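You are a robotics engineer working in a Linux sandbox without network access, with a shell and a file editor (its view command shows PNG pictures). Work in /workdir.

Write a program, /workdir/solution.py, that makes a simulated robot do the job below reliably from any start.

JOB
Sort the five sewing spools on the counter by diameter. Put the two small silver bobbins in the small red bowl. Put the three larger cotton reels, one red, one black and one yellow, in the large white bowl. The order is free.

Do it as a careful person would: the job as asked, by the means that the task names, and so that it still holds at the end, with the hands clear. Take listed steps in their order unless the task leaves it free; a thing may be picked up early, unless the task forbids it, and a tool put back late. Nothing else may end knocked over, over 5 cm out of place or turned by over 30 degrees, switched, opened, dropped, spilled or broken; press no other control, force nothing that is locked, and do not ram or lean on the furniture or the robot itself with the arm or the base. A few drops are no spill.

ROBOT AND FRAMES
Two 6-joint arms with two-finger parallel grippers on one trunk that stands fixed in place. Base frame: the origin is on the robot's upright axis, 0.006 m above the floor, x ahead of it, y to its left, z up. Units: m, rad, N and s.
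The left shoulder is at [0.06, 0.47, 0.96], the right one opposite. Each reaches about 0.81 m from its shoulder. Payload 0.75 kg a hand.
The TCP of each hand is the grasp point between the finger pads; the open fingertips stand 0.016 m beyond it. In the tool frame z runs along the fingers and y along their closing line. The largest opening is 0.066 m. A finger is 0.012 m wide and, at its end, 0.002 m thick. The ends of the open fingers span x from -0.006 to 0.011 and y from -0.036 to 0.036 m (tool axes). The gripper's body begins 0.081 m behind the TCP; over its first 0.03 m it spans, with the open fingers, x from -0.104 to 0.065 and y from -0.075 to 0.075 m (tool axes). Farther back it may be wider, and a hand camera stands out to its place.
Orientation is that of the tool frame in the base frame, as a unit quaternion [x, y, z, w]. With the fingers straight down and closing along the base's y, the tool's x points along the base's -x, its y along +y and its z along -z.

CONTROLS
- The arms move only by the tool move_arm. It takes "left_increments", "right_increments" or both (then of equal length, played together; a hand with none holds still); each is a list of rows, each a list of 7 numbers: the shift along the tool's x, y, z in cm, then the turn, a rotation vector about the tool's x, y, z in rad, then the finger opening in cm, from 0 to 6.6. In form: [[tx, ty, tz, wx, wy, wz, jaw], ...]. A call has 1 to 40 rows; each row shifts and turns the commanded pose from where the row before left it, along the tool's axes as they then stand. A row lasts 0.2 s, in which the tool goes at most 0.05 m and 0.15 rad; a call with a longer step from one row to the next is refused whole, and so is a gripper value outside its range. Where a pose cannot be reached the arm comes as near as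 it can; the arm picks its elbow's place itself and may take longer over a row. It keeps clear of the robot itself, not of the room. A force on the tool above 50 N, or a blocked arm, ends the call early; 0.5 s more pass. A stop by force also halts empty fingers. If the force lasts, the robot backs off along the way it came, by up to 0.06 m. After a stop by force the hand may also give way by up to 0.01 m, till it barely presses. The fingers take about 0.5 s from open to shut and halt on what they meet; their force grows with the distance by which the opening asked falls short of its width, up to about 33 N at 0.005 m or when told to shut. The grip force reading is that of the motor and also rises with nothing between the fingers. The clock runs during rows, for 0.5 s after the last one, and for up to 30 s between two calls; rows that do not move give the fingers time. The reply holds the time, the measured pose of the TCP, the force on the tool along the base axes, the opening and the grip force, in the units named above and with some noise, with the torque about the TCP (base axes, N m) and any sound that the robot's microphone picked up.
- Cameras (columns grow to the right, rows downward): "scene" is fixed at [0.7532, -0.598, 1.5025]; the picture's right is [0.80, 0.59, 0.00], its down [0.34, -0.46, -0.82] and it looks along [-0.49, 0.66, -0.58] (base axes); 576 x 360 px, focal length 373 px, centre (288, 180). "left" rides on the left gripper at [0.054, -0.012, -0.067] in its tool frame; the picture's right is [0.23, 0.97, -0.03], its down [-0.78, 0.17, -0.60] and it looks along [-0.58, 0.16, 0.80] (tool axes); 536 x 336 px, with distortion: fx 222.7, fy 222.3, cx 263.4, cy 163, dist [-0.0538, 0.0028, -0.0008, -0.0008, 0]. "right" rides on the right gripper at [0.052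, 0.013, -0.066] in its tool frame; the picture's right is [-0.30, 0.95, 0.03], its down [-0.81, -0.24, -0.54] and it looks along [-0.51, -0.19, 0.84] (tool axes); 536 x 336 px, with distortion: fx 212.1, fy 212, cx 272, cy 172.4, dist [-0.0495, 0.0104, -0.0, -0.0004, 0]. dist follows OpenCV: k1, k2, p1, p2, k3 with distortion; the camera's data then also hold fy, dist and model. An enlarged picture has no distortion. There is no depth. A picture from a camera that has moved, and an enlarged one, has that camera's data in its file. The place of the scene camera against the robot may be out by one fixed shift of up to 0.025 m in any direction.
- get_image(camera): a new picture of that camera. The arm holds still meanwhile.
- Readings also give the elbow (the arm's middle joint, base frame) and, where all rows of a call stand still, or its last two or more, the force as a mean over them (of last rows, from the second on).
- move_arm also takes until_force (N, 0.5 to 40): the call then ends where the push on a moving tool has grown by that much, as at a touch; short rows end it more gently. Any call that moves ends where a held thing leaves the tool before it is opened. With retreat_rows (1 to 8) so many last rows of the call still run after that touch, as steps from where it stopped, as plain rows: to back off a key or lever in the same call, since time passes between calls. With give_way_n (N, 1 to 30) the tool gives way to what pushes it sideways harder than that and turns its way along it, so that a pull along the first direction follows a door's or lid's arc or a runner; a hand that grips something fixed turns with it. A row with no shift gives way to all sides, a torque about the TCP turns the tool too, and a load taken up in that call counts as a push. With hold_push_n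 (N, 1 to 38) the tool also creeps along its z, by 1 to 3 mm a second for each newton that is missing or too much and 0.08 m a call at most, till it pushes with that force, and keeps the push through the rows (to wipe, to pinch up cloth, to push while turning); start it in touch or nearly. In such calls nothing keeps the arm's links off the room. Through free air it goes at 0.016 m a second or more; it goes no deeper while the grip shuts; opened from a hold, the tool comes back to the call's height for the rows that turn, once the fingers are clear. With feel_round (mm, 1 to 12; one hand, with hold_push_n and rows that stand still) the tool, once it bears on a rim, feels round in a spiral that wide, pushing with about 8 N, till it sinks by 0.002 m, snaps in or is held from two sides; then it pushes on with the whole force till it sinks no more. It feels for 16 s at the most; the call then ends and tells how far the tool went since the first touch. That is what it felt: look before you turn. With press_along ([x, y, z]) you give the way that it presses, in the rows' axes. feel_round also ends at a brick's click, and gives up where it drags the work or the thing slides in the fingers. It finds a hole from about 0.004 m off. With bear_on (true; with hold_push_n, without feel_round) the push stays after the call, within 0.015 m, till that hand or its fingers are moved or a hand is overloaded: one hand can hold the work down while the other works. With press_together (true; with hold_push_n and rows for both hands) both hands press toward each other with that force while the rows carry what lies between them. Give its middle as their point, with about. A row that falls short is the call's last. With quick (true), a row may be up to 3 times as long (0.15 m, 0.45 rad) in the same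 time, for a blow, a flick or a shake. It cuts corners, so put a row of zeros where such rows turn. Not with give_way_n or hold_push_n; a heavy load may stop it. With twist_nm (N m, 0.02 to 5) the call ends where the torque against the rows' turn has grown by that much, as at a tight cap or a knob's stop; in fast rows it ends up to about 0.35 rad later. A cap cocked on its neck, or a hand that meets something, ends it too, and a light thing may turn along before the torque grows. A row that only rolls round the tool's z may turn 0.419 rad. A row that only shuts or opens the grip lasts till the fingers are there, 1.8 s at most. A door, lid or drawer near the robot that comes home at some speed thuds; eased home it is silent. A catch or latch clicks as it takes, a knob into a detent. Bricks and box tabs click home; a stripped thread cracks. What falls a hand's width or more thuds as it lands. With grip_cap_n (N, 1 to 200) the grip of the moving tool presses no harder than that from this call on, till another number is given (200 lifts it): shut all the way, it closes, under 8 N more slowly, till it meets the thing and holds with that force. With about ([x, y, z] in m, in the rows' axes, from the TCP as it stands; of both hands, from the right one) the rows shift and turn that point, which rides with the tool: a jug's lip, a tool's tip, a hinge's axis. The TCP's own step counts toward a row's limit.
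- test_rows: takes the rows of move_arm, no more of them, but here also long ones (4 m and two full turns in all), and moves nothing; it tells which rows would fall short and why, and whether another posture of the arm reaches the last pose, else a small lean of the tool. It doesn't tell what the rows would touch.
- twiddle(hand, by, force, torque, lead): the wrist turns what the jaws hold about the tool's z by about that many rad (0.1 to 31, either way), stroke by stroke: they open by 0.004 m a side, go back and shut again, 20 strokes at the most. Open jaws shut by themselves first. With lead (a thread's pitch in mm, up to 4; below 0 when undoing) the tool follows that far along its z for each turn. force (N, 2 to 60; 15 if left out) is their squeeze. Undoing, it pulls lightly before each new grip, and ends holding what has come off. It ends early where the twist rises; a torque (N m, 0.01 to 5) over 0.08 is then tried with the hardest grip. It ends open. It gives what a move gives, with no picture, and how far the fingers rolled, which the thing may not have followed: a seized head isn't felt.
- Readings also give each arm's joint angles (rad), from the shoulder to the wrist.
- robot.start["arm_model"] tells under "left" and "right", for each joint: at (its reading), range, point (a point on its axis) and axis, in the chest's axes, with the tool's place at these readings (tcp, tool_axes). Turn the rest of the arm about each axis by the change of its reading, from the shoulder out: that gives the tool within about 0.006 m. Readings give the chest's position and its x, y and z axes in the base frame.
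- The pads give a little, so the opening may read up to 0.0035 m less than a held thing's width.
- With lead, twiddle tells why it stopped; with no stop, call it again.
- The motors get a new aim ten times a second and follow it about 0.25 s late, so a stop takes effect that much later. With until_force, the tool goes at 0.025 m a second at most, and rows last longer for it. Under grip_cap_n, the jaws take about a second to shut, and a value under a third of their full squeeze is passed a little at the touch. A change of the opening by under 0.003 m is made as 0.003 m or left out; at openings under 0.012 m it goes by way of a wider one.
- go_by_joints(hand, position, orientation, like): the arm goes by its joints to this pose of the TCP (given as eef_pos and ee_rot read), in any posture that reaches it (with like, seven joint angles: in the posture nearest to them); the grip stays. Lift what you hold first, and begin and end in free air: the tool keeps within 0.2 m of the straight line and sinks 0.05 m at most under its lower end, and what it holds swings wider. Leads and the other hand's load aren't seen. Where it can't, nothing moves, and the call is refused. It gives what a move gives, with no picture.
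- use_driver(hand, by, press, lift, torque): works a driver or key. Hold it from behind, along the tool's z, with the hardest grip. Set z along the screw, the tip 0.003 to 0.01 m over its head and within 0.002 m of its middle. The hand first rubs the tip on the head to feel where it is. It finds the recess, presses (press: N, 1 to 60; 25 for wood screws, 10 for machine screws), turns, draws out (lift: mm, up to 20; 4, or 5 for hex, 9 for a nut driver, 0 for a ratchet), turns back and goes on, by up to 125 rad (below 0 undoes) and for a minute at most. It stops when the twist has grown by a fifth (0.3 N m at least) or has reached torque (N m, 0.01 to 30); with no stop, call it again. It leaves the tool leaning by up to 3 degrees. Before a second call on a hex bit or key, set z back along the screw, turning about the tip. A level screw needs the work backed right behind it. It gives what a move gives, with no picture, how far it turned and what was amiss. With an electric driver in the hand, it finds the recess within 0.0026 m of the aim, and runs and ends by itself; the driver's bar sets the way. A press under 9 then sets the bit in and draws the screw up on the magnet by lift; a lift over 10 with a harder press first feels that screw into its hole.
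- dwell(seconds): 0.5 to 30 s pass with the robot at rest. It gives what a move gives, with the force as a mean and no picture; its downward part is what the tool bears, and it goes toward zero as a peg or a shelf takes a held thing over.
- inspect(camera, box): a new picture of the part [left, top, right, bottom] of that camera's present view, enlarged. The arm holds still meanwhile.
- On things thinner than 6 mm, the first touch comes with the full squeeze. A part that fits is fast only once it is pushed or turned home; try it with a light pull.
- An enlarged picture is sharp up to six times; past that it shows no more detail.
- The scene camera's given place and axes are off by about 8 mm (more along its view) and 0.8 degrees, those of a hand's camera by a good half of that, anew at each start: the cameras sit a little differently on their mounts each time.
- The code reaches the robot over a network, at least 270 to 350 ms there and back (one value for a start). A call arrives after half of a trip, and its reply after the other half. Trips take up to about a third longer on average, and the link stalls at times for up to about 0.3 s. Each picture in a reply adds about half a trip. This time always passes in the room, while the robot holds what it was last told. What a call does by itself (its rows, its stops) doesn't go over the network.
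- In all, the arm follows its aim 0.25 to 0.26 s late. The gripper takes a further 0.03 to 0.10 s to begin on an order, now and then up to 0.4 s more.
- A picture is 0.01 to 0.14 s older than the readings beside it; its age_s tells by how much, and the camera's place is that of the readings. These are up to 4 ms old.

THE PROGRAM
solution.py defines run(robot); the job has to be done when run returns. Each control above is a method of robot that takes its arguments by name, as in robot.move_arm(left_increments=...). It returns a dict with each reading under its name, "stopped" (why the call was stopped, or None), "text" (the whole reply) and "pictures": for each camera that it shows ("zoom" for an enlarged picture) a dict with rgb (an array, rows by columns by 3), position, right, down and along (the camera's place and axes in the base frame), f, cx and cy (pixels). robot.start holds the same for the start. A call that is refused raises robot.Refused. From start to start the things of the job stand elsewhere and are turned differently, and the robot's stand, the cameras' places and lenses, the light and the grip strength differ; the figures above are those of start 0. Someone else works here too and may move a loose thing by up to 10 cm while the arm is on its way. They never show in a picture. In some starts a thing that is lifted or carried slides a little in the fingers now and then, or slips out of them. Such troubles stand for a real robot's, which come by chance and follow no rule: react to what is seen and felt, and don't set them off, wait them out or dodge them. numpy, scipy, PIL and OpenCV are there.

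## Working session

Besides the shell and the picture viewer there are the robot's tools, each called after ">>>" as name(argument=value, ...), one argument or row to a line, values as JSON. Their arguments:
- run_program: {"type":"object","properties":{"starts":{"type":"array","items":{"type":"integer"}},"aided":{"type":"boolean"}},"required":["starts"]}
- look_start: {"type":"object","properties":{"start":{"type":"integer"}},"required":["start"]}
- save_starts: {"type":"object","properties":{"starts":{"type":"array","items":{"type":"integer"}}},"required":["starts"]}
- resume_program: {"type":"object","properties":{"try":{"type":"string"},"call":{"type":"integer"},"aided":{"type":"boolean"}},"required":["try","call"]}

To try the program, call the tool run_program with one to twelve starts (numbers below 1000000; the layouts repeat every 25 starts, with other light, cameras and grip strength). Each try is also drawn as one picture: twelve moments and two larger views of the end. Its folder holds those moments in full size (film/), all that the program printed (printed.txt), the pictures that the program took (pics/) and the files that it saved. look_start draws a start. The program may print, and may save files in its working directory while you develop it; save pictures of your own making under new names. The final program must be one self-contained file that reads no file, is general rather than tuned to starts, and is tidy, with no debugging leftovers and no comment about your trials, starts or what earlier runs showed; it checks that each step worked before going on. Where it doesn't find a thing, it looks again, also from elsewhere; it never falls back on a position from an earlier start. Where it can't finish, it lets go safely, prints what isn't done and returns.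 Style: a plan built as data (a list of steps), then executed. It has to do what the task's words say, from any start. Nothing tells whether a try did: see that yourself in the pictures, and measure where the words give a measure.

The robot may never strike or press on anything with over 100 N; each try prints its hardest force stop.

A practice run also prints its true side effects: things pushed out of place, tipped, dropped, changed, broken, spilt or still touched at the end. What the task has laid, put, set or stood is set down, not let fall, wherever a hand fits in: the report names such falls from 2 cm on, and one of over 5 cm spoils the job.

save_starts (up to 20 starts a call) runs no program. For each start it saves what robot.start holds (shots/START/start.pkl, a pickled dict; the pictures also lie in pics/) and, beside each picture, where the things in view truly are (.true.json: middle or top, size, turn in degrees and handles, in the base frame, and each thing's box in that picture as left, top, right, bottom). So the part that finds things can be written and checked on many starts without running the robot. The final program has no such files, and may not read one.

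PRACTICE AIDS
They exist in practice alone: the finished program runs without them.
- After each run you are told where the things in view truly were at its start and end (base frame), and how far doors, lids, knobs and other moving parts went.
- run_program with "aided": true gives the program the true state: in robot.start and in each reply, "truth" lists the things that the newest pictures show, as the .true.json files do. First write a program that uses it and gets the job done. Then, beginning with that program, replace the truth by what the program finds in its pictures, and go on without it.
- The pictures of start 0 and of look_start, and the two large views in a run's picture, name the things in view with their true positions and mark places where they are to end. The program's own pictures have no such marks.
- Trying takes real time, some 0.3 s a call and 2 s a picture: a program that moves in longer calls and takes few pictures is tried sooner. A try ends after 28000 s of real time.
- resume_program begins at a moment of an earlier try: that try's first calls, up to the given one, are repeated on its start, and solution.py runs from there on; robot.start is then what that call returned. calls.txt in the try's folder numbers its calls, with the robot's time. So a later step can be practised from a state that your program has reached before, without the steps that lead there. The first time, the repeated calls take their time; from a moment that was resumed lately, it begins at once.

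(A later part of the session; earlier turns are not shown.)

>>> run_program(
  starts=[4001,4103,4206,4308,4409,4510,4611,4712,4814,4916,5018,5119],
)

```text
start 4001: the program ran to its end; ended at 415 s after 194 calls; force stops 0; side effects: none; picture: runs/030_start4001/film.png
truly, at the start (base frame, m): bobbin middle [0.551, -0.069, 0.921], turned -37.0 degrees; dip bowl middle [0.521, -0.24, 0.936], turned 6.0 degrees; bobbin middle [0.424, 0.052, 0.921], turned 21.0 degrees; cotton reel middle [0.502, 0.016, 0.939], turned 179.0 degrees; cereal bowl middle [0.415, 0.289, 0.945], turned 176.0 degrees; cotton reel middle [0.55, -0.026, 0.939], turned -51.0 degrees; cotton reel middle [0.573, 0.118, 0.939], turned -137.0 degrees; milk jug middle [0.627, 0.223, 0.963], turned -130.0 degrees
truly, at the end (base frame, m): bobbin middle [0.514, -0.243, 0.928], turned -57.0 degrees; dip bowl middle [0.523, -0.238, 0.936], turned 8.0 degrees; bobbin middle [0.536, -0.232, 0.928], turned -4.0 degrees; cotton reel middle [0.433, 0.289, 0.946], turned -160.0 degrees; cereal bowl middle [0.413, 0.289, 0.945], turned 177.0 degrees; cotton reel middle [0.399, 0.307, 0.946], turned -51.0 degrees; cotton reel middle [0.4, 0.272, 0.946], turned -136.0 degrees; decaf pod middle [0.606, 0.415, 0.934], turned 160.0 degrees; single origin pod middle [0.598, 0.37, 0.934], turned -160.0 degrees; intense pod middle [0.615, 0.46, 0.934], turned 120.0 degrees; mild pod middle [0.623, 0.506, 0.934], turned 80.0 degrees; pod tray middle [0.633, 0.434, 0.921], turned -100.0 degrees; decaf pod middle [0.652, 0.407, 0.934], turned -40.0 degrees; intense pod middle [0.66, 0.452, 0.934], turned -80.0 degrees; mild pod middle [0.668, 0.497, 0.934], turned -120.0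 degrees
truly, parts that move: baking cabinet top drawer slides from 0 (shut) to 420 (open) mm: 42.4 at the start, 42.4 to 42.4 on the way, 42.4 at the end
Step pick failed: a better look has ruled out one cotton reel.

start 4103: the program ran to its end; ended at 423 s after 194 calls; force stops 0; side effects: none; picture: runs/030_start4103/film.png
truly, at the start (base frame, m): bobbin middle [0.43, -0.15, 0.911], turned -49.0 degrees; dip bowl middle [0.481, -0.338, 0.925], turned -18.0 degrees; bobbin middle [0.559, 0.071, 0.911], turned 14.0 degrees; cotton reel middle [0.422, -0.001, 0.929], turned 62.0 degrees; cereal bowl middle [0.497, 0.299, 0.934], turned 44.0 degrees; cotton reel middle [0.514, -0.156, 0.929], turned -9.0 degrees; cotton reel middle [0.63, 0.108, 0.929], turned 78.0 degrees; egg middle [0.579, -0.381, 0.941], turned 127.0 degrees; orange half middle [0.641, -0.135, 0.93], turned 76.0 degrees; egg middle [0.621, -0.347, 0.942], turned -80.0 degrees; small water jug middle [0.656, -0.264, 0.94], turned -170.0 degrees; fruit board middle [0.65, -0.096, 0.909], turned 76.0 degrees; orange half middle [0.66, -0.057, 0.93], turned 76.0 degrees; egg middle [0.613, -0.422, 0.941], turned 179.0 degrees
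truly, at the end (base frame, m): bobbin middle [0.494, -0.333, 0.918], turned -73.0 degrees; dip bowl middle [0.483, -0.337, 0.925], turned -18.0 degrees; bobbin middle [0.474, -0.34, 0.918], turned -29.0 degrees; cotton reel middle [0.486, 0.278, 0.936], turned 121.0 degrees; cereal bowl middle [0.497, 0.299, 0.934], turned 44.0 degrees; cotton reel middle [0.518, 0.301, 0.936], turned 31.0 degrees; cotton reel middle [0.495, 0.322, 0.936], turned 51.0 degrees; egg middle [0.579, -0.381, 0.941], turned 127.0 degrees; egg middle [0.613, -0.422, 0.941], turned 179.0 degrees; egg middle [0.621, -0.347, 0.942], turned -80.0 degrees; egg middle [0.646, -0.464, 0.941], turned -131.0 degrees; egg tray middle [0.634, -0.405, 0.913], turned -50.0 degrees; egg middle [0.655, -0.388, 0.942], turned -30.0 degrees; batter jug middle [0.637, -0.647, 0.955], turned 114.0 degrees
truly, parts that move: baking cabinet top drawer slides from 0 (shut) to 420 (open) mm: 0 at the start, 0 to 0 on the way, 0 at the end
Step pick failed: the cotton reel has been moved.

start 4206: the program ran to its end; ended at 299 s after 144 calls; force stops 0; side effects: none; picture: runs/030_start4206/film.png
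truly, at the start (base frame, m): bobbin middle [0.366, 0.013, 0.911], turned 69.0 degrees; dip bowl middle [0.381, -0.185, 0.926], turned -5.0 degrees; bobbin middle [0.331, 0.063, 0.911], turned 114.0 degrees; cotton reel middle [0.575, 0.161, 0.93], turned 78.0 degrees; cereal bowl middle [0.399, 0.333, 0.935], turned 47.0 degrees; cotton reel middle [0.427, 0.072, 0.93], turned 24.0 degrees; cotton reel middle [0.38, -0.05, 0.93], turned 47.0 degrees; small water jug middle [0.589, -0.107, 0.941], turned 134.0 degrees; orange half middle [0.646, 0.084, 0.93], turned 108.0 degrees; single origin pod middle [0.578, 0.43, 0.924], turned -167.0 degrees; milk jug middle [0.665, 0.237, 0.953], turned -174.0 degrees; soda bottle middle [0.699, -0.147, 1.015], turned -52.0 degrees
truly, at the end (base frame, m): bobbin middle [0.376, -0.187, 0.918], turned 4.0 degrees; dip bowl middle [0.381, -0.183, 0.926], turned -5.0 degrees; bobbin middle [0.392, -0.174, 0.918], turned 92.0 degrees; cotton reel middle [0.387, 0.347, 0.937], turned 70.0 degrees; cereal bowl middle [0.399, 0.333, 0.935], turned 47.0 degrees; cotton reel middle [0.418, 0.337, 0.937], turned 51.0 degrees; cotton reel middle [0.388, 0.315, 0.937], turned 126.0 degrees; single origin pod middle [0.578, 0.43, 0.924], turned -167.0 degrees; egg middle [0.597, -0.439, 0.942], turned 162.0 degrees; decaf pod middle [0.591, 0.474, 0.924], turned 153.0 degrees; intense pod middle [0.605, 0.518, 0.924], turned 113.0 degrees; batter jug middle [0.611, -0.569, 0.956], turned 117.0 degrees; egg middle [0.622, -0.391, 0.942], turned 112.0 degrees; single origin pod middle [0.622, 0.416, 0.924], turned -7.0 degrees; mild pod middle [0.618, 0.562, 0.924], turned 73.0 degrees; pod tray middle [0.62, 0.489, 0.911], turned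 -107.0 degrees
truly, parts that move: baking cabinet top drawer slides from 0 (shut) to 420 (open) mm: 0 at the start, 0 to 0 on the way, 0 at the end; milk frother start button slides from 0 (shut) to 2 (open) mm: -0 at the start, -0 to -0 on the way, -0 at the end

start 4308: the program ran to its end; ended at 377 s after 178 calls; force stops 0; side effects: none; picture: runs/030_start4308/film.png
truly, at the start (base frame, m): bobbin middle [0.35, 0.104, 0.924], turned -144.0 degrees; dip bowl middle [0.458, -0.209, 0.938], turned 170.0 degrees; bobbin middle [0.302, 0.187, 0.924], turned 102.0 degrees; cotton reel middle [0.371, 0.064, 0.942], turned 169.0 degrees; cereal bowl middle [0.411, 0.399, 0.947], turned -114.0 degrees; cotton reel middle [0.359, 0.019, 0.942], turned -4.0 degrees; cotton reel middle [0.395, 0.215, 0.942], turned 152.0 degrees; egg middle [0.562, -0.294, 0.954], turned 147.0 degrees; egg middle [0.607, -0.322, 0.954], turned -161.0 degrees; orange half middle [0.585, 0.088, 0.943], turned 50.0 degrees; egg middle [0.59, -0.248, 0.955], turned -61.0 degrees; batter jug middle [0.665, -0.475, 0.968], turned 124.0 degrees; egg middle [0.653, -0.349, 0.954], turned -111.0 degrees; fruit board middle [0.611, 0.118, 0.922], turned 50.0 degrees; milk jug middle [0.628, 0.347, 0.965], turned 141.0 degrees; egg tray middle [0.622, -0.299, 0.926], turned -31.0 degrees
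truly, at the end (base frame, m): bobbin middle [0.453, -0.213, 0.931], turned -173.0 degrees; dip bowl middle [0.463, -0.206, 0.938], turned 170.0 degrees; bobbin middle [0.474, -0.199, 0.931], turned 72.0 degrees; cotton reel middle [0.406, 0.378, 0.949], turned -73.0 degrees; cereal bowl middle [0.412, 0.399, 0.947], turned -114.0 degrees; cotton reel middle [0.395, 0.414, 0.949], turned 14.0 degrees; cotton reel middle [0.431, 0.406, 0.949], turned 178.0 degrees; egg middle [0.562, -0.294, 0.954], turned 147.0 degrees; egg middle [0.607, -0.322, 0.954], turned -161.0 degrees; milk jug middle [0.628, 0.347, 0.965], turned 141.0 degrees; egg middle [0.59, -0.248, 0.955], turned -61.0 degrees; batter jug middle [0.665, -0.475, 0.968], turned 124.0 degrees; egg middle [0.653, -0.349, 0.954], turned -111.0 degrees; egg tray middle [0.622, -0.299, 0.926], turned -31.0 degrees; egg middle [0.635, -0.275, 0.955], turned -11.0 degrees
truly, parts that move: baking cabinet top drawer slides from 0 (shut) to 420 (open) mm: 0 at the start, 0 to 0 on the way, 0 at the end
Step pick failed: the cotton reel is not where it was thought to be.

start 4409: the program ran to its end; ended at 491 s after 220 calls; force stops 0; side effects: none; picture: runs/030_start4409/film.png
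truly, at the start (base frame, m): bobbin middle [0.526, 0.107, 0.907], turned -37.0 degrees; dip bowl middle [0.464, -0.119, 0.922], turned -164.0 degrees; bobbin middle [0.424, 0.015, 0.907], turned -100.0 degrees; cotton reel middle [0.574, 0.04, 0.925], turned 58.0 degrees; cereal bowl middle [0.462, 0.373, 0.931], turned 96.0 degrees; cotton reel middle [0.61, 0.088, 0.925], turned -40.0 degrees; cotton reel middle [0.566, -0.066, 0.925], turned 114.0 degrees
truly, at the end (base frame, m): bobbin middle [0.462, -0.116, 0.915], turned -65.0 degrees; dip bowl middle [0.465, -0.116, 0.922], turned -165.0 degrees; bobbin middle [0.475, -0.108, 0.914], turned -118.0 degrees; cotton reel middle [0.448, 0.388, 0.932], turned 51.0 degrees; cereal bowl middle [0.462, 0.373, 0.931], turned 96.0 degrees; cotton reel middle [0.456, 0.353, 0.932], turned 22.0 degrees; cotton reel middle [0.485, 0.377, 0.932], turned 162.0 degrees; milk jug middle [0.639, 0.264, 0.949], turned -117.0 degrees
truly, parts that move: baking cabinet top drawer slides from 0 (shut) to 420 (open) mm: 83.7 at the start, 83.7 to 83.7 on the way, 83.7 at the end
Step pick failed: the cotton reel has been moved.

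start 4510: the program ran to its end; ended at 317 s after 150 calls; force stops 0; side effects: none; picture: runs/030_start4510/film.png
truly, at the start (base frame, m): bobbin middle [0.287, -0.733, 0.926], turned 105.0 degrees; dip bowl middle [0.208, -0.641, 0.94], turned -102.0 degrees; bobbin middle [0.488, -0.464, 0.926], turned 115.0 degrees; cotton reel middle [0.383, -0.55, 0.944], turned -5.0 degrees; cereal bowl middle [0.582, -0.324, 0.949], turned 51.0 degrees; cotton reel middle [0.458, -0.667, 0.944], turned -51.0 degrees; cotton reel middle [0.373, -0.682, 0.944], turned -108.0 degrees
truly, at the end (base frame, m): bobbin middle [0.204, -0.63, 0.933], turned 103.0 degrees; dip bowl middle [0.209, -0.641, 0.94], turned -102.0 degrees; bobbin middle [0.216, -0.648, 0.933], turned 63.0 degrees; cereal bowl middle [0.583, -0.328, 0.949], turned 51.0 degrees; cotton reel middle [0.569, -0.325, 0.951], turned -70.0 degrees; cotton reel middle [0.588, -0.349, 0.951], turned -35.0 degrees; orange half middle [0.556, -0.622, 0.945], turned 88.0 degrees; fruit board middle [0.554, -0.662, 0.924], turned 88.0 degrees; milk jug middle [0.635, -0.489, 0.967], turned 136.0 degrees; orange half middle [0.553, -0.702, 0.945], turned 88.0 degrees
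truly, parts that move: baking cabinet top drawer slides from 0 (shut) to 420 (open) mm: 60.7 at the start, 60.7 to 60.7 on the way, 60.7 at the end

start 4611: the program ran to its end; ended at 306 s after 145 calls; force stops 0; side effects: none; picture: runs/030_start4611/film.png
truly, at the start (base frame, m): bobbin middle [0.342, 0.083, 0.92], turned 26.0 degrees; dip bowl middle [0.397, -0.073, 0.935], turned -33.0 degrees; bobbin middle [0.354, 0.218, 0.92], turned 83.0 degrees; cotton reel middle [0.574, 0.269, 0.938], turned 172.0 degrees; cereal bowl middle [0.432, 0.463, 0.944], turned 18.0 degrees; cotton reel middle [0.371, 0.167, 0.938], turned -58.0 degrees; cotton reel middle [0.536, 0.159, 0.938], turned 40.0 degrees; single origin pod middle [0.581, 0.53, 0.933], turned -147.0 degrees; decaf pod middle [0.578, 0.576, 0.933], turned 173.0 degrees; milk jug middle [0.651, 0.395, 0.962], turned 166.0 degrees; single origin pod middle [0.627, 0.533, 0.933], turned 13.0 degrees; intense pod middle [0.576, 0.622, 0.933], turned 133.0 degrees; decaf pod middle [0.624, 0.579, 0.933], turned -27.0 degrees; pod tray middle [0.6, 0.6, 0.92], turned -87.0 degrees; mild pod middle [0.573, 0.668, 0.933], turned 93.0 degrees; intense pod middle [0.621, 0.625, 0.933], turned -67.0 degrees
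truly, at the end (base frame, m): bobbin middle [0.385, -0.064, 0.927], turned 106.0 degrees; dip bowl middle [0.395, -0.071, 0.935], turned -32.0 degrees; bobbin middle [0.401, -0.081, 0.927], turned 67.0 degrees; cotton reel middle [0.43, 0.443, 0.945], turned -141.0 degrees; cereal bowl middle [0.432, 0.463, 0.944], turned 18.0 degrees; cotton reel middle [0.453, 0.472, 0.945], turned 3.0 degrees; cotton reel middle [0.416, 0.474, 0.945], turned 36.0 degrees; single origin pod middle [0.581, 0.53, 0.933], turned -147.0 degrees; decaf pod middle [0.578, 0.576, 0.933], turned 173.0 degrees; intense pod middle [0.576, 0.622, 0.933], turned 133.0 degrees; single origin pod middle [0.627, 0.533, 0.933], turned 13.0 degrees; mild pod middle [0.573, 0.668, 0.933], turned 93.0 degrees; pod tray middle [0.6, 0.6, 0.92], turned -87.0 degrees; decaf pod middle [0.624, 0.579, 0.933], turned -27.0 degrees; milk jug middle [0.651, 0.395, 0.962], turned 166.0 degrees; intense pod middle [0.621, 0.625, 0.933], turned -67.0 degrees
truly, parts that move: milk frother start button slides from 0 (shut) to 2 (open) mm: -0 at the start, -0 to -0 on the way, -0 at the end

start 4712: the program ran to its end; ended at 312 s after 143 calls; force stops 0; side effects: none; picture: runs/030_start4712/film.png
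truly, at the start (base frame, m): bobbin middle [0.392, 0.144, 0.919], turned -90.0 degrees; dip bowl middle [0.519, -0.015, 0.933], turned 114.0 degrees; bobbin middle [0.519, 0.15, 0.919], turned -25.0 degrees; cotton reel middle [0.395, 0.273, 0.937], turned -129.0 degrees; cereal bowl middle [0.354, 0.407, 0.942], turned -170.0 degrees; cotton reel middle [0.468, 0.089, 0.937], turned 26.0 degrees; cotton reel middle [0.512, 0.081, 0.937], turned -110.0 degrees; milk jug middle [0.599, 0.437, 0.96], turned -163.0 degrees; single origin pod middle [0.588, 0.537, 0.932], turned -146.0 degrees
truly, at the end (base frame, m): bobbin middle [0.52, -0.017, 0.926], turned -94.0 degrees; dip bowl middle [0.515, -0.013, 0.933], turned 114.0 degrees; bobbin middle [0.523, -0.019, 0.938], turned -35.0 degrees; cotton reel middle [0.378, 0.409, 0.944], turned -93.0 degrees; cereal bowl middle [0.359, 0.404, 0.942], turned -170.0 degrees; cotton reel middle [0.354, 0.382, 0.944], turned 107.0 degrees; cotton reel middle [0.344, 0.418, 0.944], turned -105.0 degrees; milk jug middle [0.599, 0.437, 0.96], turned -163.0 degrees; single origin pod middle [0.588, 0.537, 0.932], turned -146.0 degrees; decaf pod middle [0.584, 0.583, 0.932], turned 174.0 degrees; intense pod middle [0.581, 0.628, 0.932], turned 134.0 degrees; mild pod middle [0.577, 0.674, 0.932], turned 94.0 degrees; pod tray middle [0.605, 0.607, 0.919], turned -86.0 degrees; decaf pod middle [0.63, 0.586, 0.932], turned -26.0 degrees; intense pod middle [0.626, 0.632, 0.932], turned -66.0 degrees; mild pod middle [0.623, 0.678, 0.932], turned -106.0 degrees
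truly, parts that move: baking cabinet top drawer slides from 0 (shut) to 420 (open) mm: 0 at the start, 0 to 0 on the way, 0 at the end

start 4814: the program ran to its end; ended at 421 s after 193 calls; force stops 0; side effects: none; picture: runs/030_start4814/film.png
truly, at the start (base frame, m): bobbin middle [0.532, -0.148, 0.917], turned 112.0 degrees; dip bowl middle [0.357, -0.175, 0.931], turned 163.0 degrees; bobbin middle [0.467, 0.088, 0.917], turned 107.0 degrees; cotton reel middle [0.553, 0.119, 0.935], turned 171.0 degrees; cereal bowl middle [0.41, 0.319, 0.94], turned 160.0 degrees; cotton reel middle [0.523, -0.074, 0.935], turned -126.0 degrees; cotton reel middle [0.377, 0.096, 0.935], turned -175.0 degrees; milk jug middle [0.581, 0.227, 0.958], turned 127.0 degrees; single origin pod middle [0.592, 0.369, 0.93], turned -147.0 degrees; small water jug middle [0.601, -0.211, 0.946], turned -152.0 degrees; orange half middle [0.628, -0.076, 0.936], turned 85.0 degrees; orange half middle [0.635, 0.003, 0.936], turned 85.0 degrees; decaf pod middle [0.59, 0.415, 0.93], turned 173.0 degrees; fruit board middle [0.632, -0.036, 0.915], turned 85.0 degrees; single origin pod middle [0.638, 0.372, 0.93], turned 13.0 degrees
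truly, at the end (base frame, m): bobbin middle [0.349, -0.181, 0.924], turned 115.0 degrees; dip bowl middle [0.358, -0.173, 0.931], turned 163.0 degrees; bobbin middle [0.367, -0.162, 0.924], turned 90.0 degrees; cotton reel middle [0.404, 0.306, 0.942], turned -169.0 degrees; cereal bowl middle [0.41, 0.32, 0.94], turned 160.0 degrees; cotton reel middle [0.396, 0.338, 0.942], turned -89.0 degrees; cotton reel middle [0.43, 0.322, 0.942], turned -132.0 degrees; egg middle [0.591, -0.439, 0.947], turned -174.0 degrees; mild pod middle [0.584, 0.507, 0.93], turned 93.0 degrees; intense pod middle [0.587, 0.461, 0.93], turned 133.0 degrees; decaf pod middle [0.59, 0.415, 0.93], turned 173.0 degrees; egg middle [0.595, -0.386, 0.947], turned 136.0 degrees; single origin pod middle [0.592, 0.369, 0.93], turned -147.0 degrees; egg middle [0.599, -0.333, 0.947], turned 84.0 degrees; pod tray middle [0.611, 0.44, 0.917], turned -87.0 degrees; batter jug middle [0.618, -0.591, 0.961], turned 116.0 degrees
truly, parts that move: baking cabinet top drawer slides from 0 (shut) to 420 (open) mm: 0 at the start, 0 to 0 on the way, 0 at the end

start 4916: the program ran to its end; ended at 367 s after 172 calls; force stops 0; side effects: none; picture: runs/030_start4916/film.png
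truly, at the start (base frame, m): bobbin middle [0.347, 0.116, 0.924], turned -144.0 degrees; dip bowl middle [0.429, -0.145, 0.938], turned 13.0 degrees; bobbin middle [0.471, 0.212, 0.924], turned -45.0 degrees; cotton reel middle [0.56, 0.108, 0.942], turned 78.0 degrees; cereal bowl middle [0.42, 0.385, 0.947], turned 132.0 degrees; cotton reel middle [0.487, 0.038, 0.942], turned 138.0 degrees; cotton reel middle [0.548, 0.049, 0.942], turned 67.0 degrees; batter jug middle [0.653, -0.463, 0.968], turned 120.0 degrees; milk jug middle [0.644, 0.314, 0.965], turned 144.0 degrees; egg middle [0.57, -0.195, 0.954], turned 132.0 degrees; egg middle [0.607, -0.233, 0.954], turned -176.0 degrees; small water jug middle [0.576, -0.059, 0.953], turned -158.0 degrees; egg middle [0.644, -0.271, 0.954], turned -126.0 degrees
truly, at the end (base frame, m): bobbin middle [0.439, -0.137, 0.931], turned -166.0 degrees; dip bowl middle [0.429, -0.145, 0.938], turned 13.0 degrees; bobbin middle [0.428, -0.147, 0.931], turned -84.0 degrees; cotton reel middle [0.405, 0.399, 0.949], turned 72.0 degrees; cereal bowl middle [0.42, 0.385, 0.947], turned 132.0 degrees; cotton reel middle [0.44, 0.394, 0.949], turned 163.0 degrees; cotton reel middle [0.413, 0.365, 0.949], turned 124.0 degrees; single origin pod middle [0.61, 0.501, 0.937], turned -150.0 degrees; batter jug middle [0.653, -0.463, 0.968], turned 120.0 degrees; single origin pod middle [0.656, 0.501, 0.937], turned 10.0 degrees; pod tray middle [0.633, 0.57, 0.924], turned -90.0 degrees; egg middle [0.57, -0.195, 0.954], turned 132.0 degrees; milk jug middle [0.644, 0.314, 0.965], turned 144.0 degrees; egg middle [0.607, -0.233, 0.954], turned -176.0 degrees; egg middle [0.644, -0.271, 0.954], turned -126.0 degrees
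truly, parts that move: baking cabinet top drawer slides from 0 (shut) to 420 (open) mm: 0 at the start, 0 to 0 on the way, 0 at the end

start 5018: the program ran to its end; ended at 374 s after 175 calls; force stops 0; side effects: none; picture: runs/030_start5018/film.png
truly, at the start (base frame, m): bobbin middle [0.387, -0.046, 0.924], turned 137.0 degrees; dip bowl middle [0.533, -0.16, 0.939], turned -147.0 degrees; bobbin middle [0.576, 0.207, 0.924], turned 174.0 degrees; cotton reel middle [0.573, 0.25, 0.943], turned -109.0 degrees; cereal bowl middle [0.43, 0.3, 0.948], turned 18.0 degrees; cotton reel middle [0.603, 0.156, 0.943], turned -6.0 degrees; cotton reel middle [0.584, 0.03, 0.943], turned -2.0 degrees; batter jug middle [0.692, -0.46, 0.969], turned 119.0 degrees
truly, at the end (base frame, m): bobbin middle [0.543, -0.154, 0.932], turned 115.0 degrees; dip bowl middle [0.534, -0.16, 0.939], turned -148.0 degrees; bobbin middle [0.544, -0.154, 0.944], turned 132.0 degrees; cotton reel middle [0.45, 0.3, 0.95], turned -94.0 degrees; cereal bowl middle [0.43, 0.3, 0.948], turned 18.0 degrees; cotton reel middle [0.419, 0.28, 0.95], turned 57.0 degrees; cotton reel middle [0.417, 0.318, 0.95], turned -15.0 degrees; single origin pod middle [0.644, 0.483, 0.937], turned -166.0 degrees; decaf pod middle [0.657, 0.527, 0.937], turned 154.0 degrees; intense pod middle [0.67, 0.571, 0.937], turned 114.0 degrees; batter jug middle [0.692, -0.46, 0.969], turned 119.0 degrees
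truly, parts that move: baking cabinet top drawer slides from 0 (shut) to 420 (open) mm: 67.3 at the start, 67.3 to 67.3 on the way, 67.3 at the end
Step pick failed: the cotton reel has been moved.

start 5119: the program ran to its end; ended at 417 s after 193 calls; force stops 0; side effects: none; picture: runs/030_start5119/film.png
truly, at the start (base frame, m): bobbin middle [0.436, 0.094, 0.908], turned -173.0 degrees; dip bowl middle [0.471, -0.137, 0.922], turned -179.0 degrees; bobbin middle [0.332, 0.178, 0.908], turned 56.0 degrees; cotton reel middle [0.379, 0.157, 0.926], turned 67.0 degrees; cereal bowl middle [0.434, 0.366, 0.932], turned 10.0 degrees; cotton reel middle [0.536, 0.05, 0.926], turned 57.0 degrees; cotton reel middle [0.544, 0.148, 0.926], turned -76.0 degrees; milk jug middle [0.576, 0.288, 0.95], turned -178.0 degrees; egg middle [0.577, -0.354, 0.938], turned -174.0 degrees; batter jug middle [0.607, -0.506, 0.952], turned 117.0 degrees; egg middle [0.58, -0.3, 0.938], turned 137.0 degrees; egg middle [0.583, -0.247, 0.938], turned 85.0 degrees; egg tray middle [0.607, -0.303, 0.91], turned -93.0 degrees; egg middle [0.634, -0.304, 0.939], turned -73.0 degrees
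truly, at the end (base frame, m): bobbin middle [0.464, -0.139, 0.915], turned 155.0 degrees; dip bowl middle [0.472, -0.134, 0.922], turned -178.0 degrees; bobbin middle [0.481, -0.123, 0.915], turned 52.0 degrees; cotton reel middle [0.455, 0.37, 0.933], turned 107.0 degrees; cereal bowl middle [0.434, 0.366, 0.932], turned 10.0 degrees; cotton reel middle [0.422, 0.378, 0.933], turned 54.0 degrees; cotton reel middle [0.429, 0.346, 0.933], turned -2.0 degrees; mild pod middle [0.54, 0.587, 0.921], turned 130.0 degrees; intense pod middle [0.57, 0.552, 0.921], turned 170.0 degrees; egg middle [0.577, -0.354, 0.938], turned -174.0 degrees; decaf pod middle [0.599, 0.517, 0.921], turned -150.0 degrees; batter jug middle [0.607, -0.506, 0.952], turned 117.0 degrees; mild pod middle [0.575, 0.617, 0.921], turned -70.0 degrees; egg middle [0.58, -0.3, 0.938], turned 137.0 degrees; intense pod middle [0.605, 0.582, 0.921], turned -30.0 degrees; pod tray middle [0.602, 0.55, 0.908], turned -50.0 degrees
truly, parts that move: baking cabinet top drawer slides from 0 (shut) to 420 (open) mm: 0 at the start, 0 to 0 on the way, 0 at the end; milk frother start button slides from 0 (shut) to 2 (open) mm: -0 at the start, -0 to -0 on the way, -0 at the end
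Step pick failed: the cotton reel has been moved.
```

View /workdir/runs/030_start4510/film.png

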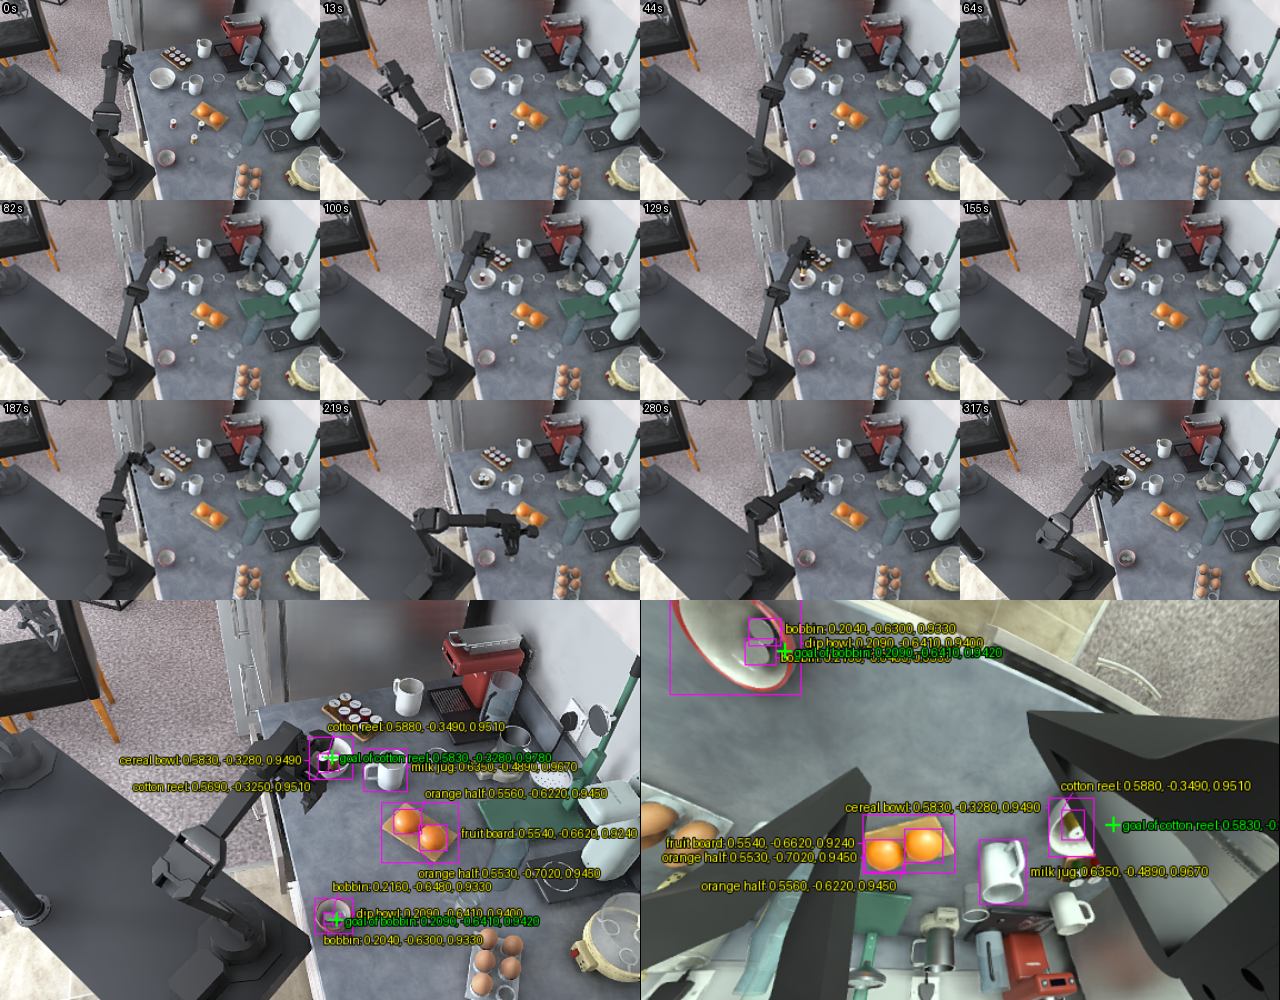

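```bash
cd /workdir; ls runs/030_start4510 runs/030_start4510/film; ls runs/030_start4510/pics | grep png | tr '\n' ' '; grep -n inspect runs/030_start4510/calls.txt | cut -c1-120
```

```text
runs/030_start4510:
calls.txt
film
film.png
pics
printed.txt
solution.py

runs/030_start4510/film:
00_0s.png
01_13s.png
02_44s.png
03_64s.png
04_82s.png
05_100s.png
06_129s.png
07_155s.png
08_187s.png
09_219s.png
10_280s.png
11_317s.png
000_left.png 000_right.png 000_scene.png 004_scene.png 005_zoom.png 006_zoom.png 008_zoom.png 009_zoom.png 010_zoom.png 012_zoom.png 015_right.png 016_zoom.png 017_zoom.png 020_right.png 021_zoom.png 022_zoom.png 025_right.png 028_right.png 029_zoom.png 032_right.png 033_zoom.png 043_right.png 044_zoom.png 056_right.png 057_zoom.png 059_zoom.png 062_right.png 063_zoom.png 065_right.png 066_zoom.png 076_right.png 077_zoom.png 088_right.png 089_zoom.png 090_zoom.png 093_right.png 094_zoom.png 098_right.png 099_zoom.png 108_right.png 109_zoom.png 120_right.png 121_zoom.png 122_zoom.png 125_right.png 126_zoom.png 128_right.png 129_zoom.png 137_right.png 138_zoom.png 140_right.png 141_zoom.png 153_right.png 154_zoom.png 155_zoom.png 157_right.png 158_zoom.png 160_right.png 161_zoom.png 169_right.png 170_zoom.png 180_right.png 181_zoom.png 182_zoom.png 4:4 11.0 s inspect
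5:5 12.8 s inspect
6:6 14.6 s inspect
7:7 16.3 s inspect
8:8 18.0 s inspect
9:9 19.5 s inspect
12:12 29.2 s inspect
13:13 31.7 s inspect
16:16 42.2 s inspect
17:17 43.5 s inspect
22:22 54.8 s inspect
25:25 60.5 s inspect
33:33 79.2 s inspect
43:43 100.2 s inspect
44:44 101.5 s inspect
47:47 109.0 s inspect
50:50 113.3 s inspect
58:58 131.7 s inspect
68:68 152.8 s inspect
69:69 154.8 s inspect
72:72 161.6 s inspect
76:76 169.8 s inspect
84:84 189.9 s inspect
94:94 211.1 s inspect
95:95 212.6 s inspect
98:98 221.8 s inspect
101:101 226.5 s inspect
109:109 241.6 s inspect
112:112 245.5 s inspect
123:123 265.6 s inspect
124:124 266.5 s inspect
127:127 273.0 s inspect
130:130 277.6 s inspect
138:138 294.5 s inspect
148:148 311.7 s inspect
149:149 312.5 s inspect
```

```bash
cd /workdir; python3 -c "
import cv2,numpy as np
d='runs/030_start4510/'
a=cv2.imread(d+'pics/122_zoom.png');b=cv2.imread(d+'pics/182_zoom.png')
cv2.imwrite('view/a.png',np.hstack([a,cv2.resize(b,a.shape[1::-1])]))"
```

```text
(no output)
```

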